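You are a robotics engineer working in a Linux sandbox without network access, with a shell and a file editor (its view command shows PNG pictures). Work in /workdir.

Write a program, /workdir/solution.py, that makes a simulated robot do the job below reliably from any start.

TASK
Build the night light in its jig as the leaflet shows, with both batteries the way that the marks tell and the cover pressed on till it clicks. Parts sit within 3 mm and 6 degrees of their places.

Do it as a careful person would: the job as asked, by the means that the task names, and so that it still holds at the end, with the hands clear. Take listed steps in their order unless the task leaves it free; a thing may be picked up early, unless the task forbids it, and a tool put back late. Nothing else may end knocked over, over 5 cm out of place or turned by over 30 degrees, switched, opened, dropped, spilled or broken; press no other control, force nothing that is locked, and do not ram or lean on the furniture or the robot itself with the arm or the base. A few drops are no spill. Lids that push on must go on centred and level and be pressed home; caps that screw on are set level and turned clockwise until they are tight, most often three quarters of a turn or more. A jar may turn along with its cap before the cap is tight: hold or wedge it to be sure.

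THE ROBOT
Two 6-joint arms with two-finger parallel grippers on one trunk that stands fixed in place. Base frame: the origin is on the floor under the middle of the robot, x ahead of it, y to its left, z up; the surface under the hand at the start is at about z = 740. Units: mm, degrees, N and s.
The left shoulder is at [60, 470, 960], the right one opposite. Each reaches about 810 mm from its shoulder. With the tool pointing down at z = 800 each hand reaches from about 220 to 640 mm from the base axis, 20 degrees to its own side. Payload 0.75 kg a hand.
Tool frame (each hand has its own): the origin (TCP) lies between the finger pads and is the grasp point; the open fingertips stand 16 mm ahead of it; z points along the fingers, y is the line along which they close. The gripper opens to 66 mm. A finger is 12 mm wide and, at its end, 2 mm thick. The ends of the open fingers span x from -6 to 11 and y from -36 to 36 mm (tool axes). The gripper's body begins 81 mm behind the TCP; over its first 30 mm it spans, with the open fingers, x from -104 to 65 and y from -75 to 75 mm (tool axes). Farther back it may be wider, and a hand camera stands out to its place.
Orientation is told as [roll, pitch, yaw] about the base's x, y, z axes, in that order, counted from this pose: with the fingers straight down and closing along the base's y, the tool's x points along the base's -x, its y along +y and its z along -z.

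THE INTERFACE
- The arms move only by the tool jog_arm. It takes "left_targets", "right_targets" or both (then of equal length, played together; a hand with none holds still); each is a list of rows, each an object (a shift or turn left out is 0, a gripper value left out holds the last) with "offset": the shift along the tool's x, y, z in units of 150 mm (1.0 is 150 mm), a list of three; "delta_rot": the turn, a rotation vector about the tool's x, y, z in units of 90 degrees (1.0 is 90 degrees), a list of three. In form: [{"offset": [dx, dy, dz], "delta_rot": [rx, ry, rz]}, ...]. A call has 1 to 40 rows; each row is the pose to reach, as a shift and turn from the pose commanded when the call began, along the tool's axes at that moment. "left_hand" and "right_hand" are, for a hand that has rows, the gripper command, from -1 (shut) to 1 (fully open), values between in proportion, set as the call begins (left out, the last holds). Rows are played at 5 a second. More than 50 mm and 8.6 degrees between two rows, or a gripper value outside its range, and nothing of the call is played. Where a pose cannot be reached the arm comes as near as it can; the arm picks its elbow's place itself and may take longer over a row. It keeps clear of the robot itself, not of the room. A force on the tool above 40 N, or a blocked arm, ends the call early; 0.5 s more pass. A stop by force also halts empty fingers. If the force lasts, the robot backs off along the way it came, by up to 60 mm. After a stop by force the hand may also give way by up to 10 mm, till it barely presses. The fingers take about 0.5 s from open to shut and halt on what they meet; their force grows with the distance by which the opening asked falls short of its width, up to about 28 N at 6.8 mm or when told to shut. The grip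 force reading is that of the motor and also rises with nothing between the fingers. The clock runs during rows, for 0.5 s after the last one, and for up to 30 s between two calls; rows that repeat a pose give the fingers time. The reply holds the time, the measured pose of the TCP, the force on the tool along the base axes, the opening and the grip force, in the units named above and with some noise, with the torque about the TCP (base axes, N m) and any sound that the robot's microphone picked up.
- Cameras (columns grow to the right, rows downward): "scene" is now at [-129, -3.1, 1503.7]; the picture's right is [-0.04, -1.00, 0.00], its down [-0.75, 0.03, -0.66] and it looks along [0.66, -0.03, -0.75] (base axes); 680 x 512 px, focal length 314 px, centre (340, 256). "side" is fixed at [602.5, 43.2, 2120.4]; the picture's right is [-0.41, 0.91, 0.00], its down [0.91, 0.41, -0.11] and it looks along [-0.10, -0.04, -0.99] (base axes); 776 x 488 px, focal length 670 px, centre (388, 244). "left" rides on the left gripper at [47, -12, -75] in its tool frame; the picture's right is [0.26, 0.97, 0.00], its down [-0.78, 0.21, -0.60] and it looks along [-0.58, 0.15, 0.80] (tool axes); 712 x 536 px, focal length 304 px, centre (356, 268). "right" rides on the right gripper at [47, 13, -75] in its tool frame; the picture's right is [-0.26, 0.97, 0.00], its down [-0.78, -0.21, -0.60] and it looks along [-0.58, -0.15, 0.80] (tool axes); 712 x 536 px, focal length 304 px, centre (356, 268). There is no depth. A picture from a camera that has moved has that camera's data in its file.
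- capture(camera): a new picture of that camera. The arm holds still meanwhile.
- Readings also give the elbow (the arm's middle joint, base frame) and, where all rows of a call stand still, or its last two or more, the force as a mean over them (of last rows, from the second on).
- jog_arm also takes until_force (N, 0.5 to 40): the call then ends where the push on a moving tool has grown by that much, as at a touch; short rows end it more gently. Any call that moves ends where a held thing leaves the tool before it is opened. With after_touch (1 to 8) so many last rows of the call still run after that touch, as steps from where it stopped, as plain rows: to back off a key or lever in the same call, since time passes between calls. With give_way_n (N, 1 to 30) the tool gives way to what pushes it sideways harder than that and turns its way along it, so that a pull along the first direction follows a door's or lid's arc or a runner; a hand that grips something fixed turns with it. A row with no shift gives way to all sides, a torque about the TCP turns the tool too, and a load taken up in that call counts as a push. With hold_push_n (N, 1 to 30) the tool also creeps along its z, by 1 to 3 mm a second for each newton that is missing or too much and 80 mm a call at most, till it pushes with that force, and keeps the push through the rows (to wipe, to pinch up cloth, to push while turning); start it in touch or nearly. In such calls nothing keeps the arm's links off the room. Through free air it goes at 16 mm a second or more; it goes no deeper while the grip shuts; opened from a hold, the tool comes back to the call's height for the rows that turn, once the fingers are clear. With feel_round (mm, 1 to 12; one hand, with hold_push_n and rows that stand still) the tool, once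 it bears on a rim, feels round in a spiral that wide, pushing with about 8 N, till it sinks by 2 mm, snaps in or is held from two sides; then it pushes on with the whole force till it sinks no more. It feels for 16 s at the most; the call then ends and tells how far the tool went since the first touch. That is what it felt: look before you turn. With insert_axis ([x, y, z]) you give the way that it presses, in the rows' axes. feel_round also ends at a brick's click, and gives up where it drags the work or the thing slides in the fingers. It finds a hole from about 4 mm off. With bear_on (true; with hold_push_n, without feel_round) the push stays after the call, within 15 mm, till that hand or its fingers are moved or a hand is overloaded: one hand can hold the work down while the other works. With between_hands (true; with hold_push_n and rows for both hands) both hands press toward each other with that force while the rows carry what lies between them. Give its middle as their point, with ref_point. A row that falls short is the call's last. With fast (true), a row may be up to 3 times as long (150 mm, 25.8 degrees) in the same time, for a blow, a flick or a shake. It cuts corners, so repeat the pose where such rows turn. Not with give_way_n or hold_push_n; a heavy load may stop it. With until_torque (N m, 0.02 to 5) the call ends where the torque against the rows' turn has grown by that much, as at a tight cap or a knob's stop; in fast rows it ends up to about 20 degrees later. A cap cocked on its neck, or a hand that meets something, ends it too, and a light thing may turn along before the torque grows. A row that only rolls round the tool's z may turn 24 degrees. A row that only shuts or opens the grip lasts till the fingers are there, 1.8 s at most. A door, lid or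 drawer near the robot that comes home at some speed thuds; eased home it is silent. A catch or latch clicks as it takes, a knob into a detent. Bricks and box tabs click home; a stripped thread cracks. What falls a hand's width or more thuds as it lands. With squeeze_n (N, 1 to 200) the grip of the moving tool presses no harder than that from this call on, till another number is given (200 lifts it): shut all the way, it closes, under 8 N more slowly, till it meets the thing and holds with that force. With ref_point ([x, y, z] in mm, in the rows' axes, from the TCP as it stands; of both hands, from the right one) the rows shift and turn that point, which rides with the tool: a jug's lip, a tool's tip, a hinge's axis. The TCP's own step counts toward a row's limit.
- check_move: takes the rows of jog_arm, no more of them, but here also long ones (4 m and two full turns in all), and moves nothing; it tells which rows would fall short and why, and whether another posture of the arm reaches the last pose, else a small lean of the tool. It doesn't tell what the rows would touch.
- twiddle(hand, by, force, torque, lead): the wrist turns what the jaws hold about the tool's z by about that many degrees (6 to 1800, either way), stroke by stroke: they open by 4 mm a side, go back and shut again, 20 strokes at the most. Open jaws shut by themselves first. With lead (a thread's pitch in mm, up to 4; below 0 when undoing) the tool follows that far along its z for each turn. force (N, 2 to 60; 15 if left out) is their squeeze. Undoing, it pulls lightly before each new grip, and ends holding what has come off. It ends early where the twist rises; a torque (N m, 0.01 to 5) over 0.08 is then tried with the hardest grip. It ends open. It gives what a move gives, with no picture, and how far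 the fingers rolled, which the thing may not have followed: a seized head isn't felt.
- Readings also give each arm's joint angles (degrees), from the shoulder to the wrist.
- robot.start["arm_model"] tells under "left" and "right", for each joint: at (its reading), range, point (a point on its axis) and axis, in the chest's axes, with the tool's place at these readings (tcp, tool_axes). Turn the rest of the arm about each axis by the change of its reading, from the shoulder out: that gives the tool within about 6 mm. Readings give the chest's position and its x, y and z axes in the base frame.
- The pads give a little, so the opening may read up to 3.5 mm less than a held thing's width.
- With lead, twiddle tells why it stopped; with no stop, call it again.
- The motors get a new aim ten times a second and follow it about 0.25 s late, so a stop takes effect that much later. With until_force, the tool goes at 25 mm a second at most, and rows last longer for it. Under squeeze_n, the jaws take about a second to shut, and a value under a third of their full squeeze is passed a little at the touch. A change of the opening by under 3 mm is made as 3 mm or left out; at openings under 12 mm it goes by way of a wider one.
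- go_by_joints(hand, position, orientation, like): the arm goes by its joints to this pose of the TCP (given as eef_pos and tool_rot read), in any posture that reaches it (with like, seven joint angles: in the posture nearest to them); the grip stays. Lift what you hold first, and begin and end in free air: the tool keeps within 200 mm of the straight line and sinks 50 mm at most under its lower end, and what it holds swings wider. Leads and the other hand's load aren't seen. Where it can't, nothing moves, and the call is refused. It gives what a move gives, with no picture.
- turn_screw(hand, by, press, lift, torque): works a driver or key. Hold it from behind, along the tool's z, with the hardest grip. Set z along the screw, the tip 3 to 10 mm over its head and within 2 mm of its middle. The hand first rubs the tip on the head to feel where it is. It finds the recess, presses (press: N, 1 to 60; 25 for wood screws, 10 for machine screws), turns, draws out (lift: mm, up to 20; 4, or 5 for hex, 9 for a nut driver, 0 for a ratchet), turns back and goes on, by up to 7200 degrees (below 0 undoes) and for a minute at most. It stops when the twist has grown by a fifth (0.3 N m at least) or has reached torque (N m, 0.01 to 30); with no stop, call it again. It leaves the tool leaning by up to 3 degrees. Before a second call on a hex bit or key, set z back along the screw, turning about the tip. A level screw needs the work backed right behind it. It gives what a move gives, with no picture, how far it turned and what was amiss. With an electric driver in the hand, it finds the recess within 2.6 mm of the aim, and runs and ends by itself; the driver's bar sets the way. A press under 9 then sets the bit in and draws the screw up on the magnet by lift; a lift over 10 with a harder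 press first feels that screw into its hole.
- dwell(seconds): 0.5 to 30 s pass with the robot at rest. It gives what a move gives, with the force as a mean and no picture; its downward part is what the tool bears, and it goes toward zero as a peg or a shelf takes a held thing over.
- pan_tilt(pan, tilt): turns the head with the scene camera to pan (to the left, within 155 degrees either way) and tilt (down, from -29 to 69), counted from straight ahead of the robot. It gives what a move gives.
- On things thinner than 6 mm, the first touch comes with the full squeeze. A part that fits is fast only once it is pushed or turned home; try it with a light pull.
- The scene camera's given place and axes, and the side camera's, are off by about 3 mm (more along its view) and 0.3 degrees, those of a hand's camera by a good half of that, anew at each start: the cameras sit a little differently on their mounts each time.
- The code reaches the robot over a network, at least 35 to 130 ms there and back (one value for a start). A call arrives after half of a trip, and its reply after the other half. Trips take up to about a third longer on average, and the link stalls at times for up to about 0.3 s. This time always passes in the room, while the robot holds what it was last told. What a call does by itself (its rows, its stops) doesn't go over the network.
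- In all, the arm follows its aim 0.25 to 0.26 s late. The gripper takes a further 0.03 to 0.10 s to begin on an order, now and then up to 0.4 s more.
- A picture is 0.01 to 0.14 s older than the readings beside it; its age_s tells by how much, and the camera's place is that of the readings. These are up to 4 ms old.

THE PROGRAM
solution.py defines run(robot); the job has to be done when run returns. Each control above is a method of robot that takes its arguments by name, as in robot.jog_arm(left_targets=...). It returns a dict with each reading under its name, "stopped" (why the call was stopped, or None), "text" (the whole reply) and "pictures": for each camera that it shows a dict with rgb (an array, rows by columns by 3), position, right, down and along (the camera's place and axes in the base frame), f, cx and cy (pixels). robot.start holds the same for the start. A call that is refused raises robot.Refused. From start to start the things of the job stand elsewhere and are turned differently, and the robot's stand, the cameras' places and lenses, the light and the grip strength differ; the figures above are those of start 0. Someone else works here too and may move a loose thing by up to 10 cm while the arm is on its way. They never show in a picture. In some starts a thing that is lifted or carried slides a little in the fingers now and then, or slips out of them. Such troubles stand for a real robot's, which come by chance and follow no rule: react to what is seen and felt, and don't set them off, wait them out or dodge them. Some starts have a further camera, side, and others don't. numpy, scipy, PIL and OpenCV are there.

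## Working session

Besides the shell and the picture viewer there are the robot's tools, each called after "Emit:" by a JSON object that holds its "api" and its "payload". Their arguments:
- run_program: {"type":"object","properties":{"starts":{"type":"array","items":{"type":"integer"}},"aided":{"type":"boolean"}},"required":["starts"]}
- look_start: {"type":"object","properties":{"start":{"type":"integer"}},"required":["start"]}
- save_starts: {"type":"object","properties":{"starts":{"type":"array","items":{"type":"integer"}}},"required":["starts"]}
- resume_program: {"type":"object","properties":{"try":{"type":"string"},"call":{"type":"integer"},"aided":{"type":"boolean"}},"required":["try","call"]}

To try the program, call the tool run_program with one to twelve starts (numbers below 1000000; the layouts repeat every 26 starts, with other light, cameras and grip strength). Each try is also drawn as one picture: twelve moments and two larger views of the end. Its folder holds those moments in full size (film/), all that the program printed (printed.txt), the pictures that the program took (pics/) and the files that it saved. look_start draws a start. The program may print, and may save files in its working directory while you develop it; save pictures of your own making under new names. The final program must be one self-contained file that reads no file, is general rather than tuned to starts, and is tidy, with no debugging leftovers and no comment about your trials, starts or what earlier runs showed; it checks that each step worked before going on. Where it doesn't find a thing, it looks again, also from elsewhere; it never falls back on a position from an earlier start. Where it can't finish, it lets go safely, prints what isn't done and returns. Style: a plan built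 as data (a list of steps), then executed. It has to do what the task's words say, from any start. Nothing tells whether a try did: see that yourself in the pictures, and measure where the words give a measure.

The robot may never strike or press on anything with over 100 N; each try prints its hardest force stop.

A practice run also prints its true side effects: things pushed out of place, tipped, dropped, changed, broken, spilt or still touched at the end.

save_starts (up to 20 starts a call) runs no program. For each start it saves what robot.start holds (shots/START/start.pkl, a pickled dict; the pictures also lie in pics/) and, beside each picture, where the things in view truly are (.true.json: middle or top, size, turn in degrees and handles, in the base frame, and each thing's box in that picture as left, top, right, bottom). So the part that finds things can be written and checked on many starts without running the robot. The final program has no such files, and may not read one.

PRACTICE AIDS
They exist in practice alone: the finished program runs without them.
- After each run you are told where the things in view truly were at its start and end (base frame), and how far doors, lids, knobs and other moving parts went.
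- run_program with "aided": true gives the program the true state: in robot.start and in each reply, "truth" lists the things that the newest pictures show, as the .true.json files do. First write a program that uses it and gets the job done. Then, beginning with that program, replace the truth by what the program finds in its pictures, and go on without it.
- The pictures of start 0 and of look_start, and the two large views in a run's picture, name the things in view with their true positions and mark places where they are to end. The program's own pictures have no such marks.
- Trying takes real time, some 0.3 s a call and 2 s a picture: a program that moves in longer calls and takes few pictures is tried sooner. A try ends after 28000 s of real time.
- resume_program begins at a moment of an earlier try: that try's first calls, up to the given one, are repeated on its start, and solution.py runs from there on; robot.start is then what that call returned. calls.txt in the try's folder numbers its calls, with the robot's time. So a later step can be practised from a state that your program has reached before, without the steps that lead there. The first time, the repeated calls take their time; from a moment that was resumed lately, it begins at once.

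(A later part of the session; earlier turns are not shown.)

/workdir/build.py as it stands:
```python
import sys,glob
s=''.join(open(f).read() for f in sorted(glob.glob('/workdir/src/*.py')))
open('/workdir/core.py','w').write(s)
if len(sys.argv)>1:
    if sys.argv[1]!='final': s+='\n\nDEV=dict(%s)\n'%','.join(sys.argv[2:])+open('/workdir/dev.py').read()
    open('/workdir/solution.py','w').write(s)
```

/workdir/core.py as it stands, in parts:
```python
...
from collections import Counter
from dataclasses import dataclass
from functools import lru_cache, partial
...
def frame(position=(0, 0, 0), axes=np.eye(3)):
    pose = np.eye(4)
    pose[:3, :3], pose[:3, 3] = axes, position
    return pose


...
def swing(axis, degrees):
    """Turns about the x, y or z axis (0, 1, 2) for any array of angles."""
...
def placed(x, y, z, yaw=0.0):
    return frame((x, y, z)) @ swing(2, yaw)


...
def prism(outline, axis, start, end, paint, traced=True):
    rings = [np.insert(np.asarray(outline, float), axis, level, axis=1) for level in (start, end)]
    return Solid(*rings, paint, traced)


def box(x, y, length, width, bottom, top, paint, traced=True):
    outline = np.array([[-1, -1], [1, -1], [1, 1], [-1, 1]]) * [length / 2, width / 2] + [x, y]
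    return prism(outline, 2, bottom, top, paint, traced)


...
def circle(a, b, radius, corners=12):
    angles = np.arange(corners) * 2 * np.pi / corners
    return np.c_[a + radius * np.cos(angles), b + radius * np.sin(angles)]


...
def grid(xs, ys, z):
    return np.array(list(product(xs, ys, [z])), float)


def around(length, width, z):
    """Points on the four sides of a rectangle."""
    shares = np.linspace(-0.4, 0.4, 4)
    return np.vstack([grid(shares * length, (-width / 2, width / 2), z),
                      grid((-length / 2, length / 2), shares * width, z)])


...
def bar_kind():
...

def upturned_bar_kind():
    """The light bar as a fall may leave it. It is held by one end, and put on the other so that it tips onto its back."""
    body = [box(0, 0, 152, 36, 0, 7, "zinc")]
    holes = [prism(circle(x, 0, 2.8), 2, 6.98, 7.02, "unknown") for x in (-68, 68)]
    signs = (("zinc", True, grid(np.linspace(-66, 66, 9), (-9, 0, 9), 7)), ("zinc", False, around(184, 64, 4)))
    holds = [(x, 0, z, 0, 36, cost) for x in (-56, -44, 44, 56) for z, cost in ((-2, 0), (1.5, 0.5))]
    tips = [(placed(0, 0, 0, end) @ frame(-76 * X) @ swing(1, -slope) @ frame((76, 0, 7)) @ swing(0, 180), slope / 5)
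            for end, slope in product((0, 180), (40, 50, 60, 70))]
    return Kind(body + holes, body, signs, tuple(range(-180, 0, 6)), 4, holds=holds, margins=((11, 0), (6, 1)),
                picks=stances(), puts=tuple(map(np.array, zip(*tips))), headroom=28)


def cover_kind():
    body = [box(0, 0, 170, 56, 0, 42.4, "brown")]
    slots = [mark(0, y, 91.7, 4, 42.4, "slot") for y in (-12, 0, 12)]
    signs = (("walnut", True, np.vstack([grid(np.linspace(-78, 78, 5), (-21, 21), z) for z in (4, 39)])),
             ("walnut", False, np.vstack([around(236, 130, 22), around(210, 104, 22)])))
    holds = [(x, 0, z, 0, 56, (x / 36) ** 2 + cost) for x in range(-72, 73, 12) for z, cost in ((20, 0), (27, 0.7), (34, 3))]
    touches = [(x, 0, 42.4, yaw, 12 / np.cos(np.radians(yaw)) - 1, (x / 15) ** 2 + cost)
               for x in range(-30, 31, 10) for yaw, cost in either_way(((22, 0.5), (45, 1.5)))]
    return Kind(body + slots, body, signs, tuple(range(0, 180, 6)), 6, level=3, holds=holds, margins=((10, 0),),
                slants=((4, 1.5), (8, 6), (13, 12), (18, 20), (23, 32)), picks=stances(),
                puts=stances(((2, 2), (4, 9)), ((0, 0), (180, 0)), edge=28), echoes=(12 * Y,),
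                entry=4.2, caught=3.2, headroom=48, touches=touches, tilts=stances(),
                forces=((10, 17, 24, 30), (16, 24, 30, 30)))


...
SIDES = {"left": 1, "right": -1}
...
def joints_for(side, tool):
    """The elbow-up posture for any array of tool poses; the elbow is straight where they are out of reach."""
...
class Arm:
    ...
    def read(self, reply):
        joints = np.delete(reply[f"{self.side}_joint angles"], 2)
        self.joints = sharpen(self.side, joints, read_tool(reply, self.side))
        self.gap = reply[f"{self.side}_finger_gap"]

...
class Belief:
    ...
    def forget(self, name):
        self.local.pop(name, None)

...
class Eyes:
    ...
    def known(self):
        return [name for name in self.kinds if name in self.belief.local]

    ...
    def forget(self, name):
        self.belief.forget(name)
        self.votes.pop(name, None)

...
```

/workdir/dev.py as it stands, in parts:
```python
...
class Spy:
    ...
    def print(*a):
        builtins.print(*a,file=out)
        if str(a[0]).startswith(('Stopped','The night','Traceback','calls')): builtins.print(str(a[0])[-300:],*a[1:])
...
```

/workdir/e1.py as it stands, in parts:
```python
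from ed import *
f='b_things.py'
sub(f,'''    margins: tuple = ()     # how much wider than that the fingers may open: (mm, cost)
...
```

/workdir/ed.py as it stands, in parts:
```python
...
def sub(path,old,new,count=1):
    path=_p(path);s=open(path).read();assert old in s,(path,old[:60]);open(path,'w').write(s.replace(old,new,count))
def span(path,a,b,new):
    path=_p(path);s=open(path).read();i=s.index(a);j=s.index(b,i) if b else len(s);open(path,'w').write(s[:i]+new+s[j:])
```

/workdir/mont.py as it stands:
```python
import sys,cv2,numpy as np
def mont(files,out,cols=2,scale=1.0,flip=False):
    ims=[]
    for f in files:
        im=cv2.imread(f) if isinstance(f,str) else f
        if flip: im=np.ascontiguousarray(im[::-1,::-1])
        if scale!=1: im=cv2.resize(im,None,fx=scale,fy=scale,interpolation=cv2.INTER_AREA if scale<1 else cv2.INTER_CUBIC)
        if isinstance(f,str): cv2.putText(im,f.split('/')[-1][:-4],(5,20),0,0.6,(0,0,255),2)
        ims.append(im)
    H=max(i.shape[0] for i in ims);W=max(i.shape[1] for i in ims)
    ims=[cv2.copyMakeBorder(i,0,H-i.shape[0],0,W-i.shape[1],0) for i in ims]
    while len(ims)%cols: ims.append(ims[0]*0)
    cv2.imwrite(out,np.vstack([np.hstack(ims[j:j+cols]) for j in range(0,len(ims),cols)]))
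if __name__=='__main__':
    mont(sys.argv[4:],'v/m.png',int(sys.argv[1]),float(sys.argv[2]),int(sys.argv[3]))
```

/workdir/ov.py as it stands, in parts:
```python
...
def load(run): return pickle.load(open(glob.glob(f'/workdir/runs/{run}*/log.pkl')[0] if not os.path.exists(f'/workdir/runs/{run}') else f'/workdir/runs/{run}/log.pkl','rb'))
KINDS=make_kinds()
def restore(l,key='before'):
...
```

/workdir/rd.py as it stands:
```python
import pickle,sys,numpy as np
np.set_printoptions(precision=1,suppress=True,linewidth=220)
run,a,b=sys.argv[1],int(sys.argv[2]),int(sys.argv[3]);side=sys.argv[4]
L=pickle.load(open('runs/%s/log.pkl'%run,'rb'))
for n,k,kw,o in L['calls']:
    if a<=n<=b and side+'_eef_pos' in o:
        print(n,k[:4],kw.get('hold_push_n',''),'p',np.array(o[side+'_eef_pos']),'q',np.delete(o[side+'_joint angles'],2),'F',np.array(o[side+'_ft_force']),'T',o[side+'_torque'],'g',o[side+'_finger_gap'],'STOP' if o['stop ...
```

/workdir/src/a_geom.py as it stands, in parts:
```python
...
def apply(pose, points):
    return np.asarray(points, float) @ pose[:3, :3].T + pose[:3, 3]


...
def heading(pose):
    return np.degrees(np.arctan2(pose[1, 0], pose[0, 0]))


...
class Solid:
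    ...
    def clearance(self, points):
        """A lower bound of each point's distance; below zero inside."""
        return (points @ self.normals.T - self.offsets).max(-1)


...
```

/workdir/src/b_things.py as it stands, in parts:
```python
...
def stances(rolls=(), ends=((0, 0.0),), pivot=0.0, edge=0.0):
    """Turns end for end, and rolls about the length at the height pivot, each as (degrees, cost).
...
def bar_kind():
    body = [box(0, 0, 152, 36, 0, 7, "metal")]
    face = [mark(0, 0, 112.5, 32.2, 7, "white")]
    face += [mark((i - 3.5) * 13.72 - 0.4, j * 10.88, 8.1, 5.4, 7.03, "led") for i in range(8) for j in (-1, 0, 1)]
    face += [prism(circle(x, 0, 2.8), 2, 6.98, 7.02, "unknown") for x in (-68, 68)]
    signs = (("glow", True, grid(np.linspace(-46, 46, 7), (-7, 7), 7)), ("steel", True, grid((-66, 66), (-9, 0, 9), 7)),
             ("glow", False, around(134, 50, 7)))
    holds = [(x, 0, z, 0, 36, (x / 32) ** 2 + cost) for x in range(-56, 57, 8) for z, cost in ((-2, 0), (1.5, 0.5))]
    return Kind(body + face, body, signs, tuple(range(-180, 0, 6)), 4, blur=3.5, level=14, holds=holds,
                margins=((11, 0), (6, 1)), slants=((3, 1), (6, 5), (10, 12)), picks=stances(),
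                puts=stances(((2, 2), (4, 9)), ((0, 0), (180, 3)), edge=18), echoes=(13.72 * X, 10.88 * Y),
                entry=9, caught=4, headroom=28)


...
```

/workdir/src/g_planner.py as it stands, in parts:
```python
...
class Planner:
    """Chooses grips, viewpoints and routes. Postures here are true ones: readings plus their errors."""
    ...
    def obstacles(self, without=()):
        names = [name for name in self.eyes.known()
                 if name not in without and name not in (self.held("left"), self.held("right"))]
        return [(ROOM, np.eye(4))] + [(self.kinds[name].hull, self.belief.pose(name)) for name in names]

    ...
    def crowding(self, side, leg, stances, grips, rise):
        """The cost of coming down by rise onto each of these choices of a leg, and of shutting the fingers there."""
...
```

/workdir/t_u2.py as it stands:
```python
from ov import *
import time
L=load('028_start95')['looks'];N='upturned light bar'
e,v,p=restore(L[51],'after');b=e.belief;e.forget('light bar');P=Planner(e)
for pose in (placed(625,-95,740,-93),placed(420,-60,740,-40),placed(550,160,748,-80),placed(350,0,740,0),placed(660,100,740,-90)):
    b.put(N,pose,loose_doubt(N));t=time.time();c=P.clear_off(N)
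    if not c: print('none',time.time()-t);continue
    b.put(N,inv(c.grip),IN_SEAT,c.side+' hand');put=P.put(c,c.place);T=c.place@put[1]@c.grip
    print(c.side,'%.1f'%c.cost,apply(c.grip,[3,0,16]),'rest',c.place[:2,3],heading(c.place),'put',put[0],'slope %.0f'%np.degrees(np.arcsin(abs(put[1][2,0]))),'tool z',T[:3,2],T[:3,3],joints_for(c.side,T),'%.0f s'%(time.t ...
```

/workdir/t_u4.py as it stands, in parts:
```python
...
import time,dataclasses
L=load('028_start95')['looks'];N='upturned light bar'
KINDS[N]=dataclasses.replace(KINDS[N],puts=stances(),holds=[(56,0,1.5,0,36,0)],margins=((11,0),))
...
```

```bash
cd /workdir && cat ed.py && python - <<'E'
from ed import *
span('b_things','def upturned_bar_kind():','def cover_kind():','''def upturned_bar_kind():
    """The light bar as a fall may leave it. Where the arm allows, it is put down on one end so that it tips onto its back."""
    body = [box(0, 0, 152, 36, 0, 7, "zinc")]
    holes = [prism(circle(x, 0, 2.8), 2, 6.98, 7.02, "unknown") for x in (-68, 68)]
    signs = (("zinc", True, grid(np.linspace(-66, 66, 9), (-9, 0, 9), 7)), ("zinc", False, around(184, 64, 4)))
    puts = [(placed(0, 0, 0, end) @ frame(-76 * X) @ swing(1, -slope) @ frame((76, 0, 7)) @ swing(0, 180), slope / 5)
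            for end, slope in product((0, 180), (50, 60, 70))] + [(swing(2, end), 60) for end in (0, 180)]
    return replace(bar_kind(), solids=body + holes, signs=signs, blur=0, level=0, echoes=(),
                   puts=tuple(map(np.array, zip(*puts))))


''')
sub('a_geom','from dataclasses import dataclass','from dataclasses import dataclass, replace')
E
python build.py && sed -n '/def upturned_bar_kind/,/def cover_kind/p' core.py && time python t_u2.py
```

```text
def _p(path): return '/workdir/src/'+path+('' if path.endswith('.py') else '.py')
def sub(path,old,new,count=1):
    path=_p(path);s=open(path).read();assert old in s,(path,old[:60]);open(path,'w').write(s.replace(old,new,count))
def span(path,a,b,new):
    path=_p(path);s=open(path).read();i=s.index(a);j=s.index(b,i) if b else len(s);open(path,'w').write(s[:i]+new+s[j:])
def upturned_bar_kind():
    """The light bar as a fall may leave it. Where the arm allows, it is put down on one end so that it tips onto its back."""
    body = [box(0, 0, 152, 36, 0, 7, "zinc")]
    holes = [prism(circle(x, 0, 2.8), 2, 6.98, 7.02, "unknown") for x in (-68, 68)]
    signs = (("zinc", True, grid(np.linspace(-66, 66, 9), (-9, 0, 9), 7)), ("zinc", False, around(184, 64, 4)))
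    puts = [(placed(0, 0, 0, end) @ frame(-76 * X) @ swing(1, -slope) @ frame((76, 0, 7)) @ swing(0, 180), slope / 5)
            for end, slope in product((0, 180), (50, 60, 70))] + [(swing(2, end), 60) for end in (0, 180)]
    return replace(bar_kind(), solids=body + holes, signs=signs, blur=0, level=0, echoes=(),
                   puts=tuple(map(np.array, zip(*puts))))


def cover_kind():
none 15.320599794387817
right 14.6 [29.65  0.    4.44] rest [340. -60.] -59.99999999999999 put 10.366409367767451 slope 50 tool z [-0.5   0.86  0.07] [343.06 -65.3  824.45] [  31.25   58.76   89.02   93.19   92.72 -147.74] 12 s
left 63.8 [-6.37  0.    3.53] rest [ 340. -120.] -90.0 put 61.12736084722996 slope 0 tool z [ 0.   -0.41 -0.91] [ 340.   -104.38  756.93] [ 60.41  60.46  52.36  15.9   47.13 141.61] 21 s
right 18.6 [31.58  0.    2.02] rest [340. -60.] -59.99999999999999 put 15.054722558869425 slope 70 tool z [-0.49  0.84  0.24] [326.18 -36.07 841.84] [  36.24   61.8    86.55  102.66   98.66 -148.15] 14 s
none 11.47417163848877
real	1m15.340s
user	1m12.753s
sys	0m2.325s
```

```bash
cd /workdir && cat > t_u5.py <<'E'
from ov import *
import time,dataclasses
L=load('028_start95')['looks'];N='upturned light bar'
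e,v,p=restore(L[51],'after');b=e.belief;e.forget('light bar')
for n in e.known(): print(n,b.pose(n)[:3,3].round(),round(heading(b.pose(n))))
for slants in (((3,1),(6,5),(10,12)),((6,5),(10,12),(15,20),(20,30),(26,40))):
  KINDS[N]=dataclasses.replace(KINDS[N],slants=slants);e.kinds=KINDS
  P=Planner(e)
  g,o,w,c=P.grips[N];obs=P.obstacles((N,))
  for pose in (placed(625,-95,740,-93),placed(660,100,740,-90)):
    for side in SIDES:
        leg=P.leg(side,N,pose,stances(),g,o,w,obs,[(KINDS[N].hull,pose)]);ok=np.flatnonzero(np.isfinite(leg.costs[0]))
        if not len(ok): print(side,'unreachable');continue
        cr=P.crowding(side,leg,0*ok,ok,28);tot=leg.costs[0][ok]+cr+c[ok];i=ok[np.argmin(tot)]
        print(side,len(ok),'reachable',np.isfinite(cr).sum(),'free; best',tot.min(),apply(g[i],[3,0,16]),g[i][:3,2],g[i][2,1],joints_for(side,pose@g[i]))
E
python t_u5.py
```

```text
jig [ 538. -105.  741.] -90
tray [551. 155. 740.] -91
rack [ 546. -355.  740.] -90
leaflet [710.   1. 740.] -94
cover [556. 338. 740.] 1
first battery [539. -76. 766.] -90
second battery [ 538. -134.  766.] -90
meadow pane [ 481. -354.  746.] -90
mountain pane [ 546. -355.  746.] -90
sun pane [ 611. -355.  746.] -90
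left unreachable
right 544 reachable 0 free; best inf [55.17 -0.18 -4.1 ] [-0.21  0.17 -0.96] 0.17364817766693033 [ 27.66  67.57  37.08   6.06  60.81 117.32]
left unreachable
right unreachable
left unreachable
right 2740 reachable 0 free; best inf [48.42 -0.23 -9.42] [ 0.1   0.44 -0.89] 0.4383711467890774 [ 36.81  68.08  39.91 -25.1   57.93 142.04]
left 430 reachable 0 free; best inf [-53.03  -1.63  -6.55] [ 0.74  0.29 -0.6 ] 0.4383711467890774 [  16.55   67.44   53.57   67.41   42.93 -131.17]
right unreachable
```

```bash
cd /workdir && cat > t_u5.py <<'E'
from ov import *
import time,dataclasses
L=load('028_start95')['looks'];N='upturned light bar'
e,v,p=restore(L[51],'after');b=e.belief;e.forget('light bar')
for slants in (((3,1),(6,5),(10,12)),((6,5),(10,12),(15,20),(20,30),(26,40))):
  KINDS[N]=dataclasses.replace(KINDS[N],slants=slants);e.kinds=KINDS
  P=Planner(e)
  g,o,w,c=P.grips[N];obs=P.obstacles((N,));names=['room']+[n for n in e.known() if n!=N]+['self']
  for pose in (placed(625,-95,740,-93),):
    for side in ['right']:
        leg=P.leg(side,N,pose,stances(),g,o,w,obs,[(KINDS[N].hull,pose)]);ok=np.flatnonzero(np.isfinite(leg.costs[0]))
        q=joints_for(side,pose@g[ok])
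        R=np.array([np.concatenate([P.clearance(side,q[k:k+200],o[ok][k:k+200],[ob],far=10) for k in range(0,len(q),200)]) for ob in leg.obstacles])
        print(names)
        for i in np.argsort(-R.min(0))[:12]: print(R[:,i].round(1),apply(g[ok[i]],[3,0,16]).round(),g[ok[i]][:3,2].round(2),o[ok[i]],round(leg.costs[0][ok[i]]))
E
python t_u5.py
```

```text
['room', 'jig', 'tray', 'rack', 'leaflet', 'cover', 'first battery', 'second battery', 'meadow pane', 'mountain pane', 'sun pane', 'self']
[-0.6  3.  10.  10.  10.  10.  10.  10.  10.  10.  10.   2.9] [54. -0.  3.] [-0.59  0.04 -0.81] 42 7
[-0.6  3.8 10.  10.  10.  10.  10.  10.  10.  10.  10.   2.9] [54. -0.  3.] [-0.5   0.05 -0.86] 42 15
[-0.6  1.8 10.  10.  10.  10.  10.  10.  10.  10.   4.1  2.8] [45. -0.  4.] [-0.67  0.04 -0.74] 42 12
[-0.6  3.3 10.  10.  10.  10.  10.  10.  10.  10.  10.   2.9] [46. -0.  3.] [-0.59  0.04 -0.81] 42 15
[-0.6  1.9 10.  10.  10.  10.  10.  10.  10.  10.   9.3  2.8] [37. -0.  4.] [-0.67  0.04 -0.74] 42 23
[-0.8  1.8 10.  10.  10.  10.  10.  10.  10.  10.  10.   5.4] [54. -0.  3.] [-0.59  0.04 -0.81] 47 7
[-0.8  0.9 10.  10.  10.  10.  10.  10.  10.  10.   4.1  5.3] [45. -0.  4.] [-0.67  0.04 -0.74] 47 12
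[-0.8  2.4 10.  10.  10.  10.  10.  10.  10.  10.  10.   5.4] [54. -0.  3.] [-0.5   0.05 -0.86] 47 15
[-0.8  1.8 10.  10.  10.  10.  10.  10.  10.  10.  10.   5.4] [46. -0.  3.] [-0.59  0.04 -0.81] 47 15
[-0.8  1.3 10.  10.  10.  10.  10.  10.  10.  10.   9.3  5.3] [37. -0.  4.] [-0.67  0.04 -0.74] 47 23
[-0.6  1.8 10.  10.  10.  10.  10.  10.  10.  10.  -1.2  2.8] [53. -0.  4.] [-0.67  0.04 -0.74] 42 6
[-0.8  0.6 10.  10.  10.  10.  10.  10.  10.  10.  -1.2  5.3] [53. -0.  4.] [-0.67  0.04 -0.74] 47 6
['room', 'jig', 'tray', 'rack', 'leaflet', 'cover', 'first battery', 'second battery', 'meadow pane', 'mountain pane', 'sun pane', 'self']
[-2.8  2.7 10.  10.  10.  10.  10.  10.  10.  10.  10.   2.5] [46. -0.  2.] [-0.41  0.1  -0.91] 42 17
[-2.8  2.1 10.  10.  10.  10.  10.  10.  10.  10.  10.   2.6] [54. -0.  2.] [-0.5   0.09 -0.86] 42 2
[-2.8  2.4 10.  10.  10.  10.  10.  10.  10.  10.  10.   2.6] [46. -0.  2.] [-0.5   0.09 -0.86] 42 4
[-2.8  0.3 10.  -0.6 10.  10.  10.  10.  10.  10.  -1.7  2.5] [38. -0.  3.] [-0.59  0.08 -0.8 ] 42 4
[-2.8  2.7 10.  10.  10.  10.  10.  10.  10.  10.  10.   2.5] [54. -0.  2.] [-0.41  0.1  -0.91] 42 6
[-2.8  0.7 10.  -0.6 10.  10.  10.  10.  10.  10.  -2.   2.5] [30. -0.  3.] [-0.59  0.08 -0.8 ] 42 10
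[-2.8  0.4 10.  10.  10.  10.  10.  10.  10.  10.  -2.2  2.4] [53. -0.  3.] [-0.67  0.08 -0.74] 42 1
[-2.8  1.3 10.  10.  10.  10.  10.  10.  10.  10.  10.   2.5] [54. -0.  3.] [-0.59  0.08 -0.8 ] 42 1
[-2.8  1.3 10.  10.  10.  10.  10.  10.  10.  10.  10.   2.5] [38. -0.  3.] [-0.59  0.08 -0.8 ] 42 5
[-2.8  1.3 10.  10.  10.  10.  10.  10.  10.  10.  10.   2.5] [30. -0.  3.] [-0.59  0.08 -0.8 ] 42 11
[-2.8  0.7 10.  10.  10.  10.  10.  10.  10.  10.   8.3  2.4] [37. -0.  3.] [-0.67  0.08 -0.74] 42 5
[-2.8  2.8 10.  10.  10.  10.  10.  10.  10.  10.  10.   2.6] [38. -0.  2.] [-0.5   0.09 -0.86] 42 10
```

```bash
cd /workdir && python - <<'E'
from ed import *
sub('b_things','''    holds = [(x, 0, z, 0, 36, (x / 32) ** 2 + cost) for x in range(-56, 57, 8) for z, cost in ((-2, 0), (1.5, 0.5))]
''','''    holds = [(x, 0, z, 0, 36, (x / 32) ** 2 + cost) for x in range(-56, 57, 8) for z, cost in ((-2, 0), (1.5, 0.5), (3.7, 20))]
''')
E
python build.py && time python t_u2.py; grep -n "look 4[0-3]\b" runs/028_start95/dev.txt | head; sed -n 1,60p dev.py
```

```text
right 45.1 [53.65 -0.15  5.69] rest [ 340. -180.] -59.99999999999999 put 12.0 slope 60 tool z [-0.53  0.84 -0.11] [ 342.75 -182.92  851.63] [ 17.06  44.81 104.48  73.7   92.54  28.02] 21 s
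right 14.6 [29.65  0.    4.44] rest [340. -60.] -59.99999999999999 put 10.366409367767451 slope 50 tool z [-0.5   0.86  0.07] [343.06 -65.3  824.45] [  31.25   58.76   89.02   93.19   92.72 -147.74] 17 s
left 63.8 [-6.37  0.    3.53] rest [ 340. -120.] -90.0 put 61.12736084722996 slope 0 tool z [ 0.   -0.41 -0.91] [ 340.   -104.38  756.93] [ 60.41  60.46  52.36  15.9   47.13 141.61] 23 s
right 18.6 [31.58  0.    2.02] rest [340. -60.] -59.99999999999999 put 15.054722558869425 slope 70 tool z [-0.49  0.84  0.24] [326.18 -36.07 841.84] [  36.24   61.8    86.55  102.66   98.66 -148.15] 16 s
none 16.113144874572754
158: look 40 (#124) right
161: look 41 (#126) right
171: look 42 (#137) right
import pickle,time,copy,traceback,os
np.set_printoptions(precision=1,suppress=True,linewidth=220)
G=dict(n=0,looks=[],truth=None,calls=[],b=None,pic=0,fits=[])
class Spy:
    def __init__(s,r): s.r=r;s.start=r.start;s.Refused=r.Refused
    def __getattr__(s,k):
        f=getattr(s.r,k)
        def g(**kw):
            o=f(**kw);G['n']+=1
            if o.get('truth'): G['truth']=o['truth']
            if k=='capture': p=o['pictures'][kw['camera']];G['picture']=dict(p,rgb=cv2.imencode('.png',p['rgb'])[1]);G['pic']+=1
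            else: G['calls'].append((G['n'],k,{a:b for a,b in kw.items() if 'targets' not in a},{a:b for a,b in o.items() if a!='pictures'}));G['reply']=o
            if o.get('stopped') or o.get('heard') or 'short' in o['text'] or DEV.get('text'):
                print('   !#%d'%G['n'],k,kw.get('hold_push_n',''),' '.join(l for l in o['text'].split('\n') if not l.startswith(('left','right','t:','chest','head')))[:300])
            return o
        return g
def snap(b):
    return dict(belief=copy.deepcopy(b.belief),arms=copy.deepcopy(b.arms.arms),whites=dict(b.eyes.whites),mounts=dict(b.eyes.mounts),
                eyes=copy.deepcopy({k:v for k,v in b.eyes.__dict__.items() if k not in('arms','kinds','belief','view')}),
                extra=copy.deepcopy({k:(v.__dict__ if isinstance(v,Carry) else v) for k,v in b.__dict__.items() if k not in('arms','kinds','belief','eyes','planner','hands')}),step=G.get('step'))
def true_of(name,pose):
    best=None
    for t in G['truth'] or []:
        if t['name'].split()[-1]==name.split()[-1] and ('pane' not in name or t['name']==name) or (name=='jig' and 'chassis' in t['name']):
            c=apply(pose,[0,0,{'cover':21.2,'light bar':3.5,'meadow pane':30,'mountain pane':49,'sun pane':68,'jig':24}.get(name,0)]);d=c-t['centre']
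            if best is None or np.linalg.norm(d)<np.linalg.norm(best[0]): best=d,(heading(pose)-t['yaw']+90)%180-90
    return '' if best is None else 'vs truth %s %.1f'%(np.round(best[0],1),best[1])
def wrap(cls,name,after=None,before=None):
    if not hasattr(cls,name): return
    f=getattr(cls,name)
    def g(self,*a,**k):
        x=before(self,*a,**k) if before else None
        r=f(self,*a,**k)
        if after: after(self,r,x,*a,**k)
        return r
    g.__name__=name
    setattr(cls,name,g)
def on_capture(s,view,x,side):
    G['looks'].append(dict(n=G['n'],side=side,pic=G['picture'],before=snap(G['b']),truth=G['truth'],tracked=[]))
    print(' look %d (#%d) %s'%(len(G['looks'])-1,G['n'],side))
def pre_track(s,view,side,name,*a): G['fits']=[];return s.belief.relative(side+' camera',name)
def on_track(s,r,x,view,side,name,*a,**k):
    G['looks'][-1]['after']=snap(G['b'])
    if r is None: return
    G['looks'][-1]['tracked'].append(name)
    if name in s.fixed and r and len(G['fits'])==1 and not DEV.get('all'): return
    print('    %s%d %s %s %s moved %s'%('~' if r and len(G['fits'])==1 else '?',len(G['looks'])-1,name,r,' / '.join('%.2f of %.0f s%.1f'%(f.share,f.expected,f.surprise) for f in G['fits']),np.round(to_twist(inv(x)@s.belief.relative(side+' camera',name)),1)),true_of(name,s.belief.pose(name)) if name in s.kinds else '')
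def on_survey(s,r,x,names,*a):
    G['looks'].append(dict(n=G['n'],side='scene',pic=G['picture'],before=x,after=snap(G['b']),truth=G['truth'],tracked=list(names)))
    print(' survey %d (#%d)'%(len(G['looks'])-1,G['n']),'; '.join('%s %s'%(n[:6],'%.0f %.0f %.0f'%(*s.belief.pose(n)[:2,3],heading(s.belief.pose(n))) if n in s.belief.local else 'MISSING') for n in names))
wrap(Eyes,'capture',on_capture)
wrap(Eyes,'fit',lambda s,r,*a,**k:G['fits'].append(r))
wrap(Eyes,'track',on_track,pre_track)
wrap(Eyes,'survey',on_survey,lambda *a:snap(G['b']))
wrap(Eyes,'search',lambda s,r,x,side,name,*a:print('   search',len(G['looks'])-1,name,r,s.belief.pose(name)[:3,3] if r else ''))
wrap(Eyes,'whiter_end',lambda s,r,x,view,side,name:print('    ~whiter %.2f'%r) if r>0.1 else print('    ?whiter %.2f look %d'%(r,len(G['looks'])-1)))
wrap(Eyes,'take_hold',lambda s,r,x,side,name,*a:print('   gap',s.arms[side].gap,'F',G['reply'][side+'_finger_force'],'off plan',to_twist(s.belief.local[name]@G['b'].carry.grip)))
wrap(Hands,'trim',lambda s,r,x,side,node,goal,share:print('   %s'%('peck' if share<0.5 else '~trim'),to_twist(inv(goal)@s.belief.pose(node))))
wrap(Hands,'travel',lambda s,r,x,side,posture,*a:print('   ~travel #%d'%G['n'],side,np.round(s.belief.pose(side)[:3,3]),'q',np.round(posture)))
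def on_misfit(s,r,x,name,goal):
real	1m34.413s
user	1m31.271s
sys	0m3.328s
```

```bash
cd /workdir && sed -n 150,200p runs/028_start95/dev.txt | cut -c1-200; sed -n 60,140p dev.py; python build.py dev "resume=('028_start95',42)"
```

```text
    ~38 light bar True 1.00 of 382 s0.8 moved [-0.3 -0.2 -1.3 -0.2  0.2 -0.1] vs truth [-0.4 -2.9  0.5] -1.1
   plan light bar right w36/47 cost 1.7 along -1 z 3 lean -12 cam up roll 0  (1 s)
 - pick #118
   ~travel #120 left [ 419.  469. 1036.] q [ 0.  0. 95.  0. 85.  0.]
   ~travel #121 right [339.  -7. 787.] q [ 56.  43.  78.   8.  49. 141.]
 look 39 (#122) right
    ~39 light bar True 1.00 of 473 s1.2 moved [ 0.5 -0.6 -0.  -0.1  0.   0.2] vs truth [-0.4 -3.2  0.5] -1.0
   ~trim [  3.7  -2.6 -18.3   0.2  -0.1  -0.1]
 look 40 (#124) right
    ~40 light bar True 1.00 of 520 s0.7 moved [-0.1 -0.1 -0.1 -0.   0.   0. ] vs truth [-0.4 -3.2  0.5] -1.0
   ~trim [  4.3   1.6 -19.3  -0.3   0.3   0.1]
 look 41 (#126) right
    ~41 light bar True 1.00 of 546 s0.4 moved [ 0.1 -0.   0.  -0.  -0.   0. ] vs truth [-0.4 -3.2  0.5] -1.0
   ~trim [-1.2 -0.9 -4.6  0.5 -0.6  0. ]
   gap 34.6 F 33.0 off plan [ 0.2  0.  -0.7  0.1 -0.   0. ]
 - insert #130
   !#131 jog_arm  stopped in row 13 (right hand): the held thing left the tool; the commanded pose is now the measured one
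   TROUBLE #131 the right arm was stopped: stopped in row 13 (right hand): the held thing left the tool; the commanded pose is now the measured one
 - release #132
 - locate #134
   ~travel #135 right [ 509. -143.  937.] q [ 31.  24.  86.  22.  43. 118.]
 look 42 (#137) right
    ?42 light bar False 0.19 of 400 s3.0 / 0.25 of 395 s2.3 moved [0. 0. 0. 0. 0. 0.] vs truth [ 204.8 -103.    88.8] -1.6
   search 42 light bar False 
   ~travel #138 right [ 418. -470. 1036.] q [ 0.  0. 95.  0. 85.  0.]
 survey 43 (#140) light  586 -208 -95
   ~travel #141 right [ 577. -245.  843.] q [18. 46. 61. 16. 69. 43.]
 look 44 (#142) right
    ?44 light bar False 0.03 of 327 s1.7 / 0.04 of 296 s1.3 moved [0. 0. 0. 0. 0. 0.] vs truth [ 243.7 -208.6  -13.6] -6.2
   search 44 light bar False 
   ~travel #143 right [ 581. -247.  842.] q [20. 42. 70. 12. 57. 54.]
 look 45 (#144) right
    ?45 light bar False 0.09 of 401 s2.6 / 0.04 of 384 s1.9 moved [0. 0. 0. 0. 0. 0.] vs truth [ 260.9 -214.6  -13.6] 12.6
   search 45 light bar False 
   ~travel #145 right [ 555. -248.  843.] q [19. 41. 70. 17. 64. 42.]
 look 46 (#146) right
    ?46 light bar False 0.04 of 299 s1.7 / 0.06 of 207 s1.7 moved [0. 0. 0. 0. 0. 0.] vs truth [ 220.7 -211.4  -13.6] -28.5
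   search 46 light bar False 
   ~travel #147 left [399. 185. 943.] q [33. 18. 89. 17. 73. 28.]
 look 47 (#148) left
   search 47 light bar False 
   ~travel #149 left [373. 358. 953.] q [ 19.  -2. 113.  -0.  69.   9.]
 look 48 (#150) left
   search 48 light bar False 
   ~travel #151 left [576. 381. 938.] q [ 5. 29. 73. 14. 70. 41.]
 look 49 (#152) left
   search 49 light bar False 
   ~travel #153 left [577. 173. 937.] q [27. 43. 48.  9. 75. 46.]
 look 50 (#154) left
   search 50 light bar False 
   ~travel #155 right [ 398. -185.  946.] q [33. 18. 89. 17. 73. 28.]
def on_misfit(s,r,x,name,goal):
    P=s.belief.pose(name);d=to_twist(inv(goal)@P)
    if abs(d[5])>90: d=to_twist(inv(goal)@P@swing(2,180))
    if r[1]<30: print('   misfit %d over %.1f beside %.1f'%(len(G['looks'])-1,*r),d,true_of(name,P))
wrap(Builder,'misfit',on_misfit)
def tell(c):
    if c is None: return 'NONE'
    g=c.grip;tip=apply(g,[3,0,16])
    return '%s %s w%.0f/%.0f cost %.1f along %.0f z %.0f lean %.0f cam %s roll %.0f %s'%(c.name,c.side,c.width,c.opening,c.cost,tip[0],tip[2],np.degrees(np.arctan2(g[0,2]+g[1,2],-g[2,2])),'up' if g[2,0]>=0 else 'down',np.degrees(np.arcsin(c.stance[2,1]))+np.degrees(np.arcsin(abs(g[2,1]))),'' if c.base else 'REST %s %.0f'%(c.place[:2,3],heading(c.place)))
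wrap(Builder,'choose_carry',lambda s,r,x,name,*a:print('   plan',tell(r),'(%.0f s)'%(time.time()-x)),lambda *a:time.time())
wrap(Planner,'clear_off',lambda s,r,x,name,*a:print('   plan',tell(r),'(%.0f s)'%(time.time()-x)),lambda *a:time.time())
wrap(Arms,'push_till_click',lambda s,r,x,side,forces:print('   pushed',forces,r,'moved',tool_at(side,s[side].joints)[:3,3]-x),lambda s,side,*a:tool_at(side,s[side].joints)[:3,3])
wrap(Builder,'leans',lambda s,r,x,name:print('   leans' if r else '   ~leans',np.round(to_twist(inv(s.seats[name][1])@s.belief.local[name]),1)))
for _n in ('stand_up','pick','insert','lay_down','release','press','locate','set_aside'):
    wrap(Builder,_n,None,lambda s,*a,_n=_n,**k:print(' -',_n,'#%d'%G['n']))
def on_step(s,action,*details):
    G['step']=([p[1:] for p in PLAN]+[(action,*details)]).index((action,*details));print('==',G['step'],action.__name__,*details,'#%d'%G['n'])
wrap(Builder,'carry_out',None,on_step)
_init=Builder.__init__
def init(s,robot): G['b']=s;_init(s,robot)
Builder.__init__=init
_Trouble_init=Trouble.__init__
def trouble(s,*a): print('   TROUBLE #%d'%G['n'],*a);_Trouble_init(s,*a)
Trouble.__init__=trouble
if DEV.get('until'): del PLAN[DEV['until']:]
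if DEV.get('skip'): PLAN[:]=[p for i,p in enumerate(PLAN) if i not in DEV['skip']]
if DEV.get('rounds'): ROUNDS=DEV['rounds']
if DEV.get('patch'): exec(open('/workdir/exp.py').read(),globals());globals()[DEV['patch']]()
_run=run
def resumed(robot):
    global Builder
    name,index=DEV['resume']
    l=pickle.load(open('/workdir/runs/%s/log.pkl'%name,'rb'))['looks'][index];st=l.get('after') or l['before']
    G['n']=l['n'];read=Arm.read;Arm.read=lambda s,r:setattr(s,'joints',PARKED)
    b=Builder(robot);Arm.read=read
    for s,d in st['arms'].items(): b.arms[s].__dict__.update(d)
    b.belief.__dict__=st['belief'];b.eyes.__dict__.update(st['eyes']);b.__dict__.update(st['extra'])
    if b.carry: b.carry=Carry(**b.carry)
    b.touches=st['extra'].get('presses',b.touches)
    print('resumed at call',G['n'])
    if DEV.get('exp'):
        exec(open('/workdir/exp.py').read(),globals());globals()[DEV['exp']](b)
    else:
        del PLAN[:DEV.get('step',st['step'])];Builder=lambda r:b;_run(robot)
def run(robot):
    import builtins
    global print
    out=open('dev.txt','w',buffering=1)
    def print(*a):
        builtins.print(*a,file=out)
        if str(a[0]).startswith(('Stopped','The night','Traceback','calls')): builtins.print(str(a[0])[-300:],*a[1:])
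    t0=time.time()
    try: (resumed if 'resume' in DEV else _run)(Spy(robot))
    except Exception: print(traceback.format_exc())
    finally:
        b=G['b']
        print('calls',G['n'],'pictures',G['pic'],'real %.0f cpu %.0f'%(time.time()-t0,time.process_time()),'MB',__import__('resource').getrusage(0).ru_maxrss//1000)
        for l in G['looks']:
            for k in('before','after'):
                if k in l: l[k]=dict(l[k],belief=l[k]['belief'].__dict__,arms={a:v.__dict__ for a,v in l[k]['arms'].items()})
        pickle.dump({k:G.get(k) for k in('looks','calls')},open('log.pkl','wb'))
```

Emit:
{"api": "resume_program", "payload": {"try": "028_start95", "call": 137, "aided": true}}

```text
start 95: the program ran to its end; ended at 2703 s after 712 calls; force stops 0; side effects: none; picture: runs/032_start95/film.png
truly, at the start (base frame, mm): light bar middle [550.0, 160.0, 759.0], turned -90.0 degrees; meadow pane middle [485.0, -350.0, 776.0], turned -90.0 degrees; mountain pane middle [550.0, -350.0, 795.0], turned -90.0 degrees; sun pane middle [615.0, -350.0, 814.0], turned -90.0 degrees; battery middle [418.0, -95.0, 747.0], turned 117.0 degrees; battery middle [613.0, -197.0, 747.0], turned 142.0 degrees; wooden cover middle [553.0, 342.0, 761.0], turned 2.0 degrees; night light chassis middle [540.0, -100.0, 764.0], turned -90.0 degrees
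truly, at the end (base frame, mm): light bar middle [644.0, -84.0, 743.0], turned -81.0 degrees; meadow pane middle [485.0, -350.0, 776.0], turned -90.0 degrees; mountain pane middle [550.0, -350.0, 795.0], turned -90.0 degrees; sun pane middle [615.0, -350.0, 814.0], turned -90.0 degrees; battery middle [540.0, -71.0, 765.0], turned -89.0 degrees; battery middle [540.0, -129.0, 765.0], turned -90.0 degrees; wooden cover middle [553.0, 342.0, 761.0], turned 2.0 degrees
Stopped because neither hand can turn the light bar over. Not done: fit the light bar; fit the cover; fit the meadow pane; fit the mountain pane; fit the sun pane; take the hands clear
calls 849 pictures 320 real 4155 cpu 1185 MB 463
```

```bash
cd /workdir && grep -v "^ look\|~travel\|search .* False\|light bar False" runs/032_start95/dev.txt | cut -c1-190 | head -70; python - <<'E'
import re
t=open('/workdir/runs/032_start95/dev.txt').read()
print(re.findall(r'search (\d+) upturned light bar True (.*)',t)[:8])
E
```

```text
resumed at call 137
== 0 seat light bar #137
 - locate #137
 survey 1 (#142) light  585 -207 -96
 - locate #164
 survey 13 (#168) upturn 610 -90 -93
    ~14 upturned light bar True 0.86 of 94 s2.2 moved [ 0.8 16.1 -0.6 -0.4  0.  -1.8] 
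   plan upturned light bar right w36/47 cost 43.8 along 53 z 6 lean -40 cam down roll 3 REST [ 340. -180.] -60 (23 s)
 - pick #170
    ?15 upturned light bar True 0.26 of 111 s0.4 / 0.74 of 130 s0.9 moved [-1.3 -2.7  2.2  0.5 -1.9  0.7] 
   ~trim [-13.7  -1.5 -16.3   0.2  -0.1  -0.6]
    ?16 upturned light bar True 0.68 of 130 s1.2 / 0.71 of 130 s0.2 moved [-0.4 -0.1 -0.1  0.   0.1 -0.1] 
   ~trim [-12.4  -0.7 -16.   -0.3   0.2   0.2]
    ~17 upturned light bar True 0.75 of 128 s0.8 moved [-0.3 -0.  -0.1  0.   0.1 -0. ] 
   ~trim [-4.4 -1.7 -5.8 -0.   0.2  0. ]
   TROUBLE #184 the fingers missed the upturned light bar
 - locate #184
 survey 18 (#187) light  625 -212 -105
 - locate #210
 survey 30 (#214) upturn 539 280 -180
    ~31 cover True 0.99 of 476 s2.2 moved [ 0.4 -0.6  0.  -0.   0.   0.1] vs truth [ 3.  -4.4  0.4] -0.4
   search 31 upturned light bar True [642.6 -89.6 740.1]
    ~33 upturned light bar True 0.80 of 65 s1.9 moved [ 8.2 13.7  0.  -0.  -0.   1. ] vs truth [ 1.3 -5.  -3. ] -0.8
   plan NONE (21 s)
   TROUBLE #219 neither hand can turn the light bar over
 - locate #219
 survey 34 (#223) light  624 -212 -105
 - locate #245
 survey 46 (#249) upturn 539 280 -180
    ~47 cover True 0.99 of 481 s0.7 moved [ 0.  -0.1 -0.  -0.  -0.1  0. ] vs truth [ 2.8 -4.4  0.4] -0.4
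   search 47 upturned light bar True [643.3 -91.7 739.3]
    ~49 upturned light bar True 0.83 of 76 s2.0 moved [ 7.9 13.9 -0.2 -0.1 -0.1  0.9] vs truth [ 1.6 -4.7 -3.1] -1.1
   plan NONE (21 s)
   TROUBLE #254 neither hand can turn the light bar over
 - locate #254
 survey 50 (#258) light  625 -212 -105
 - locate #280
 survey 62 (#284) upturn 540 280 -180
    ~63 cover True 1.00 of 476 s0.4 moved [ 0.  -0.1  0.  -0.  -0.  -0. ] vs truth [ 2.7 -4.4  0.3] -0.4
   search 63 upturned light bar True [642.3 -89.7 740.2]
    ~65 upturned light bar True 0.70 of 97 s2.3 moved [ 7.6 15.3 -1.  -0.7  0.1  1.5] vs truth [ 2.8 -4.3 -3.4] -0.5
   plan NONE (20 s)
   TROUBLE #289 neither hand can turn the light bar over
 - locate #289
 survey 66 (#293) light  620 -212 -107
 - locate #315
 survey 78 (#319) upturn 540 280 -180
    ~79 cover True 1.00 of 475 s0.3 moved [ 0.  -0.   0.1 -0.  -0.  -0. ] vs truth [ 2.7 -4.4  0.3] -0.3
   search 79 upturned light bar True [642.4 -89.4 740.4]
    ~81 upturned light bar True 0.76 of 74 s1.9 moved [ 7.2 14.  -0.1 -0.1 -0.1  1.1] vs truth [ 1.6 -4.6 -3.1] -1.2
   plan NONE (20 s)
   TROUBLE #324 neither hand can turn the light bar over
 - locate #324
 survey 82 (#328) light  622 -212 -107
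 - locate #350
 survey 94 (#354) upturn 540 280 -180
    ~95 cover True 0.99 of 471 s0.4 moved [ 0.  -0.   0.1  0.  -0.  -0. ] vs truth [ 2.6 -4.4  0.3] -0.3
   search 95 upturned light bar True [642.7 -89.9 740.2]
    ~97 upturned light bar True 0.81 of 88 s2.2 moved [ 6.8 14.4 -0.5 -0.3 -0.1  1.5] vs truth [ 2.1 -4.4 -3.2] -1.1
   plan NONE (18 s)
   TROUBLE #359 neither hand can turn the light bar over
 - locate #359
 survey 98 (#363) light  621 -212 -107
 - locate #385
 survey 110 (#389) upturn 540 280 -180
    ~111 cover True 1.00 of 470 s0.2 moved [ 0.   0.   0.1  0.   0.  -0. ] vs truth [ 2.6 -4.4  0.3] -0.3
   search 111 upturned light bar True [642.9 -90.5 740. ]
    ~113 upturned light bar True 0.76 of 81 s2.1 moved [ 8.1 14.5 -0.3 -0.2 -0.1  0.9] vs truth [ 2.1 -4.4 -3.1] -0.9
   plan NONE (23 s)
   TROUBLE #394 neither hand can turn the light bar over
[('31', '[642.6 -89.6 740.1]'), ('47', '[643.3 -91.7 739.3]'), ('63', '[642.3 -89.7 740.2]'), ('79', '[642.4 -89.4 740.4]'), ('95', '[642.7 -89.9 740.2]'), ('111', '[642.9 -90.5 740. ]'), ('127', '[643.2 -91.  739.8]'), ('143', '[642.8 -90.  740.2]')]
```

```bash
cd /workdir && python ov.py 032_start95 14 15 17 33 cols=2 && python rd.py 032_start95 176 186 right | cut -c1-200
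```

```text
176 jog_  p [ 623.6 -149.   790.7] q [ 19.   63.   47.5  45.8  56.6 -89.1] F [-15.2  -6.    4.8] T [-0.05, 0.12, -0.01] g 46.9  
178 jog_  p [ 625.3 -148.6  777.5] q [ 19.1  64.7  46.7  46.3  55.6 -90. ] F [-15.7  -4.7   3.8] T [0.02, -0.05, 0.0] g 46.9  
179 jog_  p [ 626.7 -148.3  772.4] q [ 19.1  65.2  47.   46.9  54.5 -90.9] F [2.6 0.9 1.1] T [-0.06, 0.08, 0.03] g 46.9  
180 jog_  p [ 627.3 -148.1  771.9] q [ 19.1  65.2  47.1  47.2  54.1 -91.1] F [2.4 0.2 2.3] T [-0.06, 0.07, 0.0] g 46.9  
181 jog_  p [ 627.1 -148.2  770.1] q [ 19.1  65.3  47.2  47.3  54.  -91.2] F [-0.8 -0.9  3.6] T [-0.07, 0.09, 0.06] g 46.9  
182 jog_  p [ 626.6 -147.4  771.2] q [ 19.1  65.4  46.9  47.4  54.4 -91.3] F [-14.3  -5.1   5.8] T [0.05, -0.02, -0.15] g 0.0  
183 jog_  p [ 626.  -147.2  769.7] q [ 19.1  65.6  46.9  47.5  54.4 -91.3] F [-5.9 -3.7  4.2] T [-0.03, 0.0, 0.04] g 47.5  
184 jog_  p [ 623.7 -148.9  792.8] q [ 19.1  62.3  48.7  46.1  55.7 -89.6] F [17.1  6.7 -6.9] T [0.04, -0.09, 0.01] g 47.5  
185 jog_  p [ 421.3 -464.4 1038.2] q [-0.5 -0.4 94.7  2.4 84.3 -1. ] F [ 9.3 -0.5  2. ] T [0.05, -0.14, 0.11] g 47.5  
186 pan_  p [ 421.1 -464.5 1038.2] q [-0.5 -0.4 94.8  2.4 84.3 -0.9] F [8.5 0.7 1.1] T [0.08, -0.14, 0.09] g 47.5  
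```

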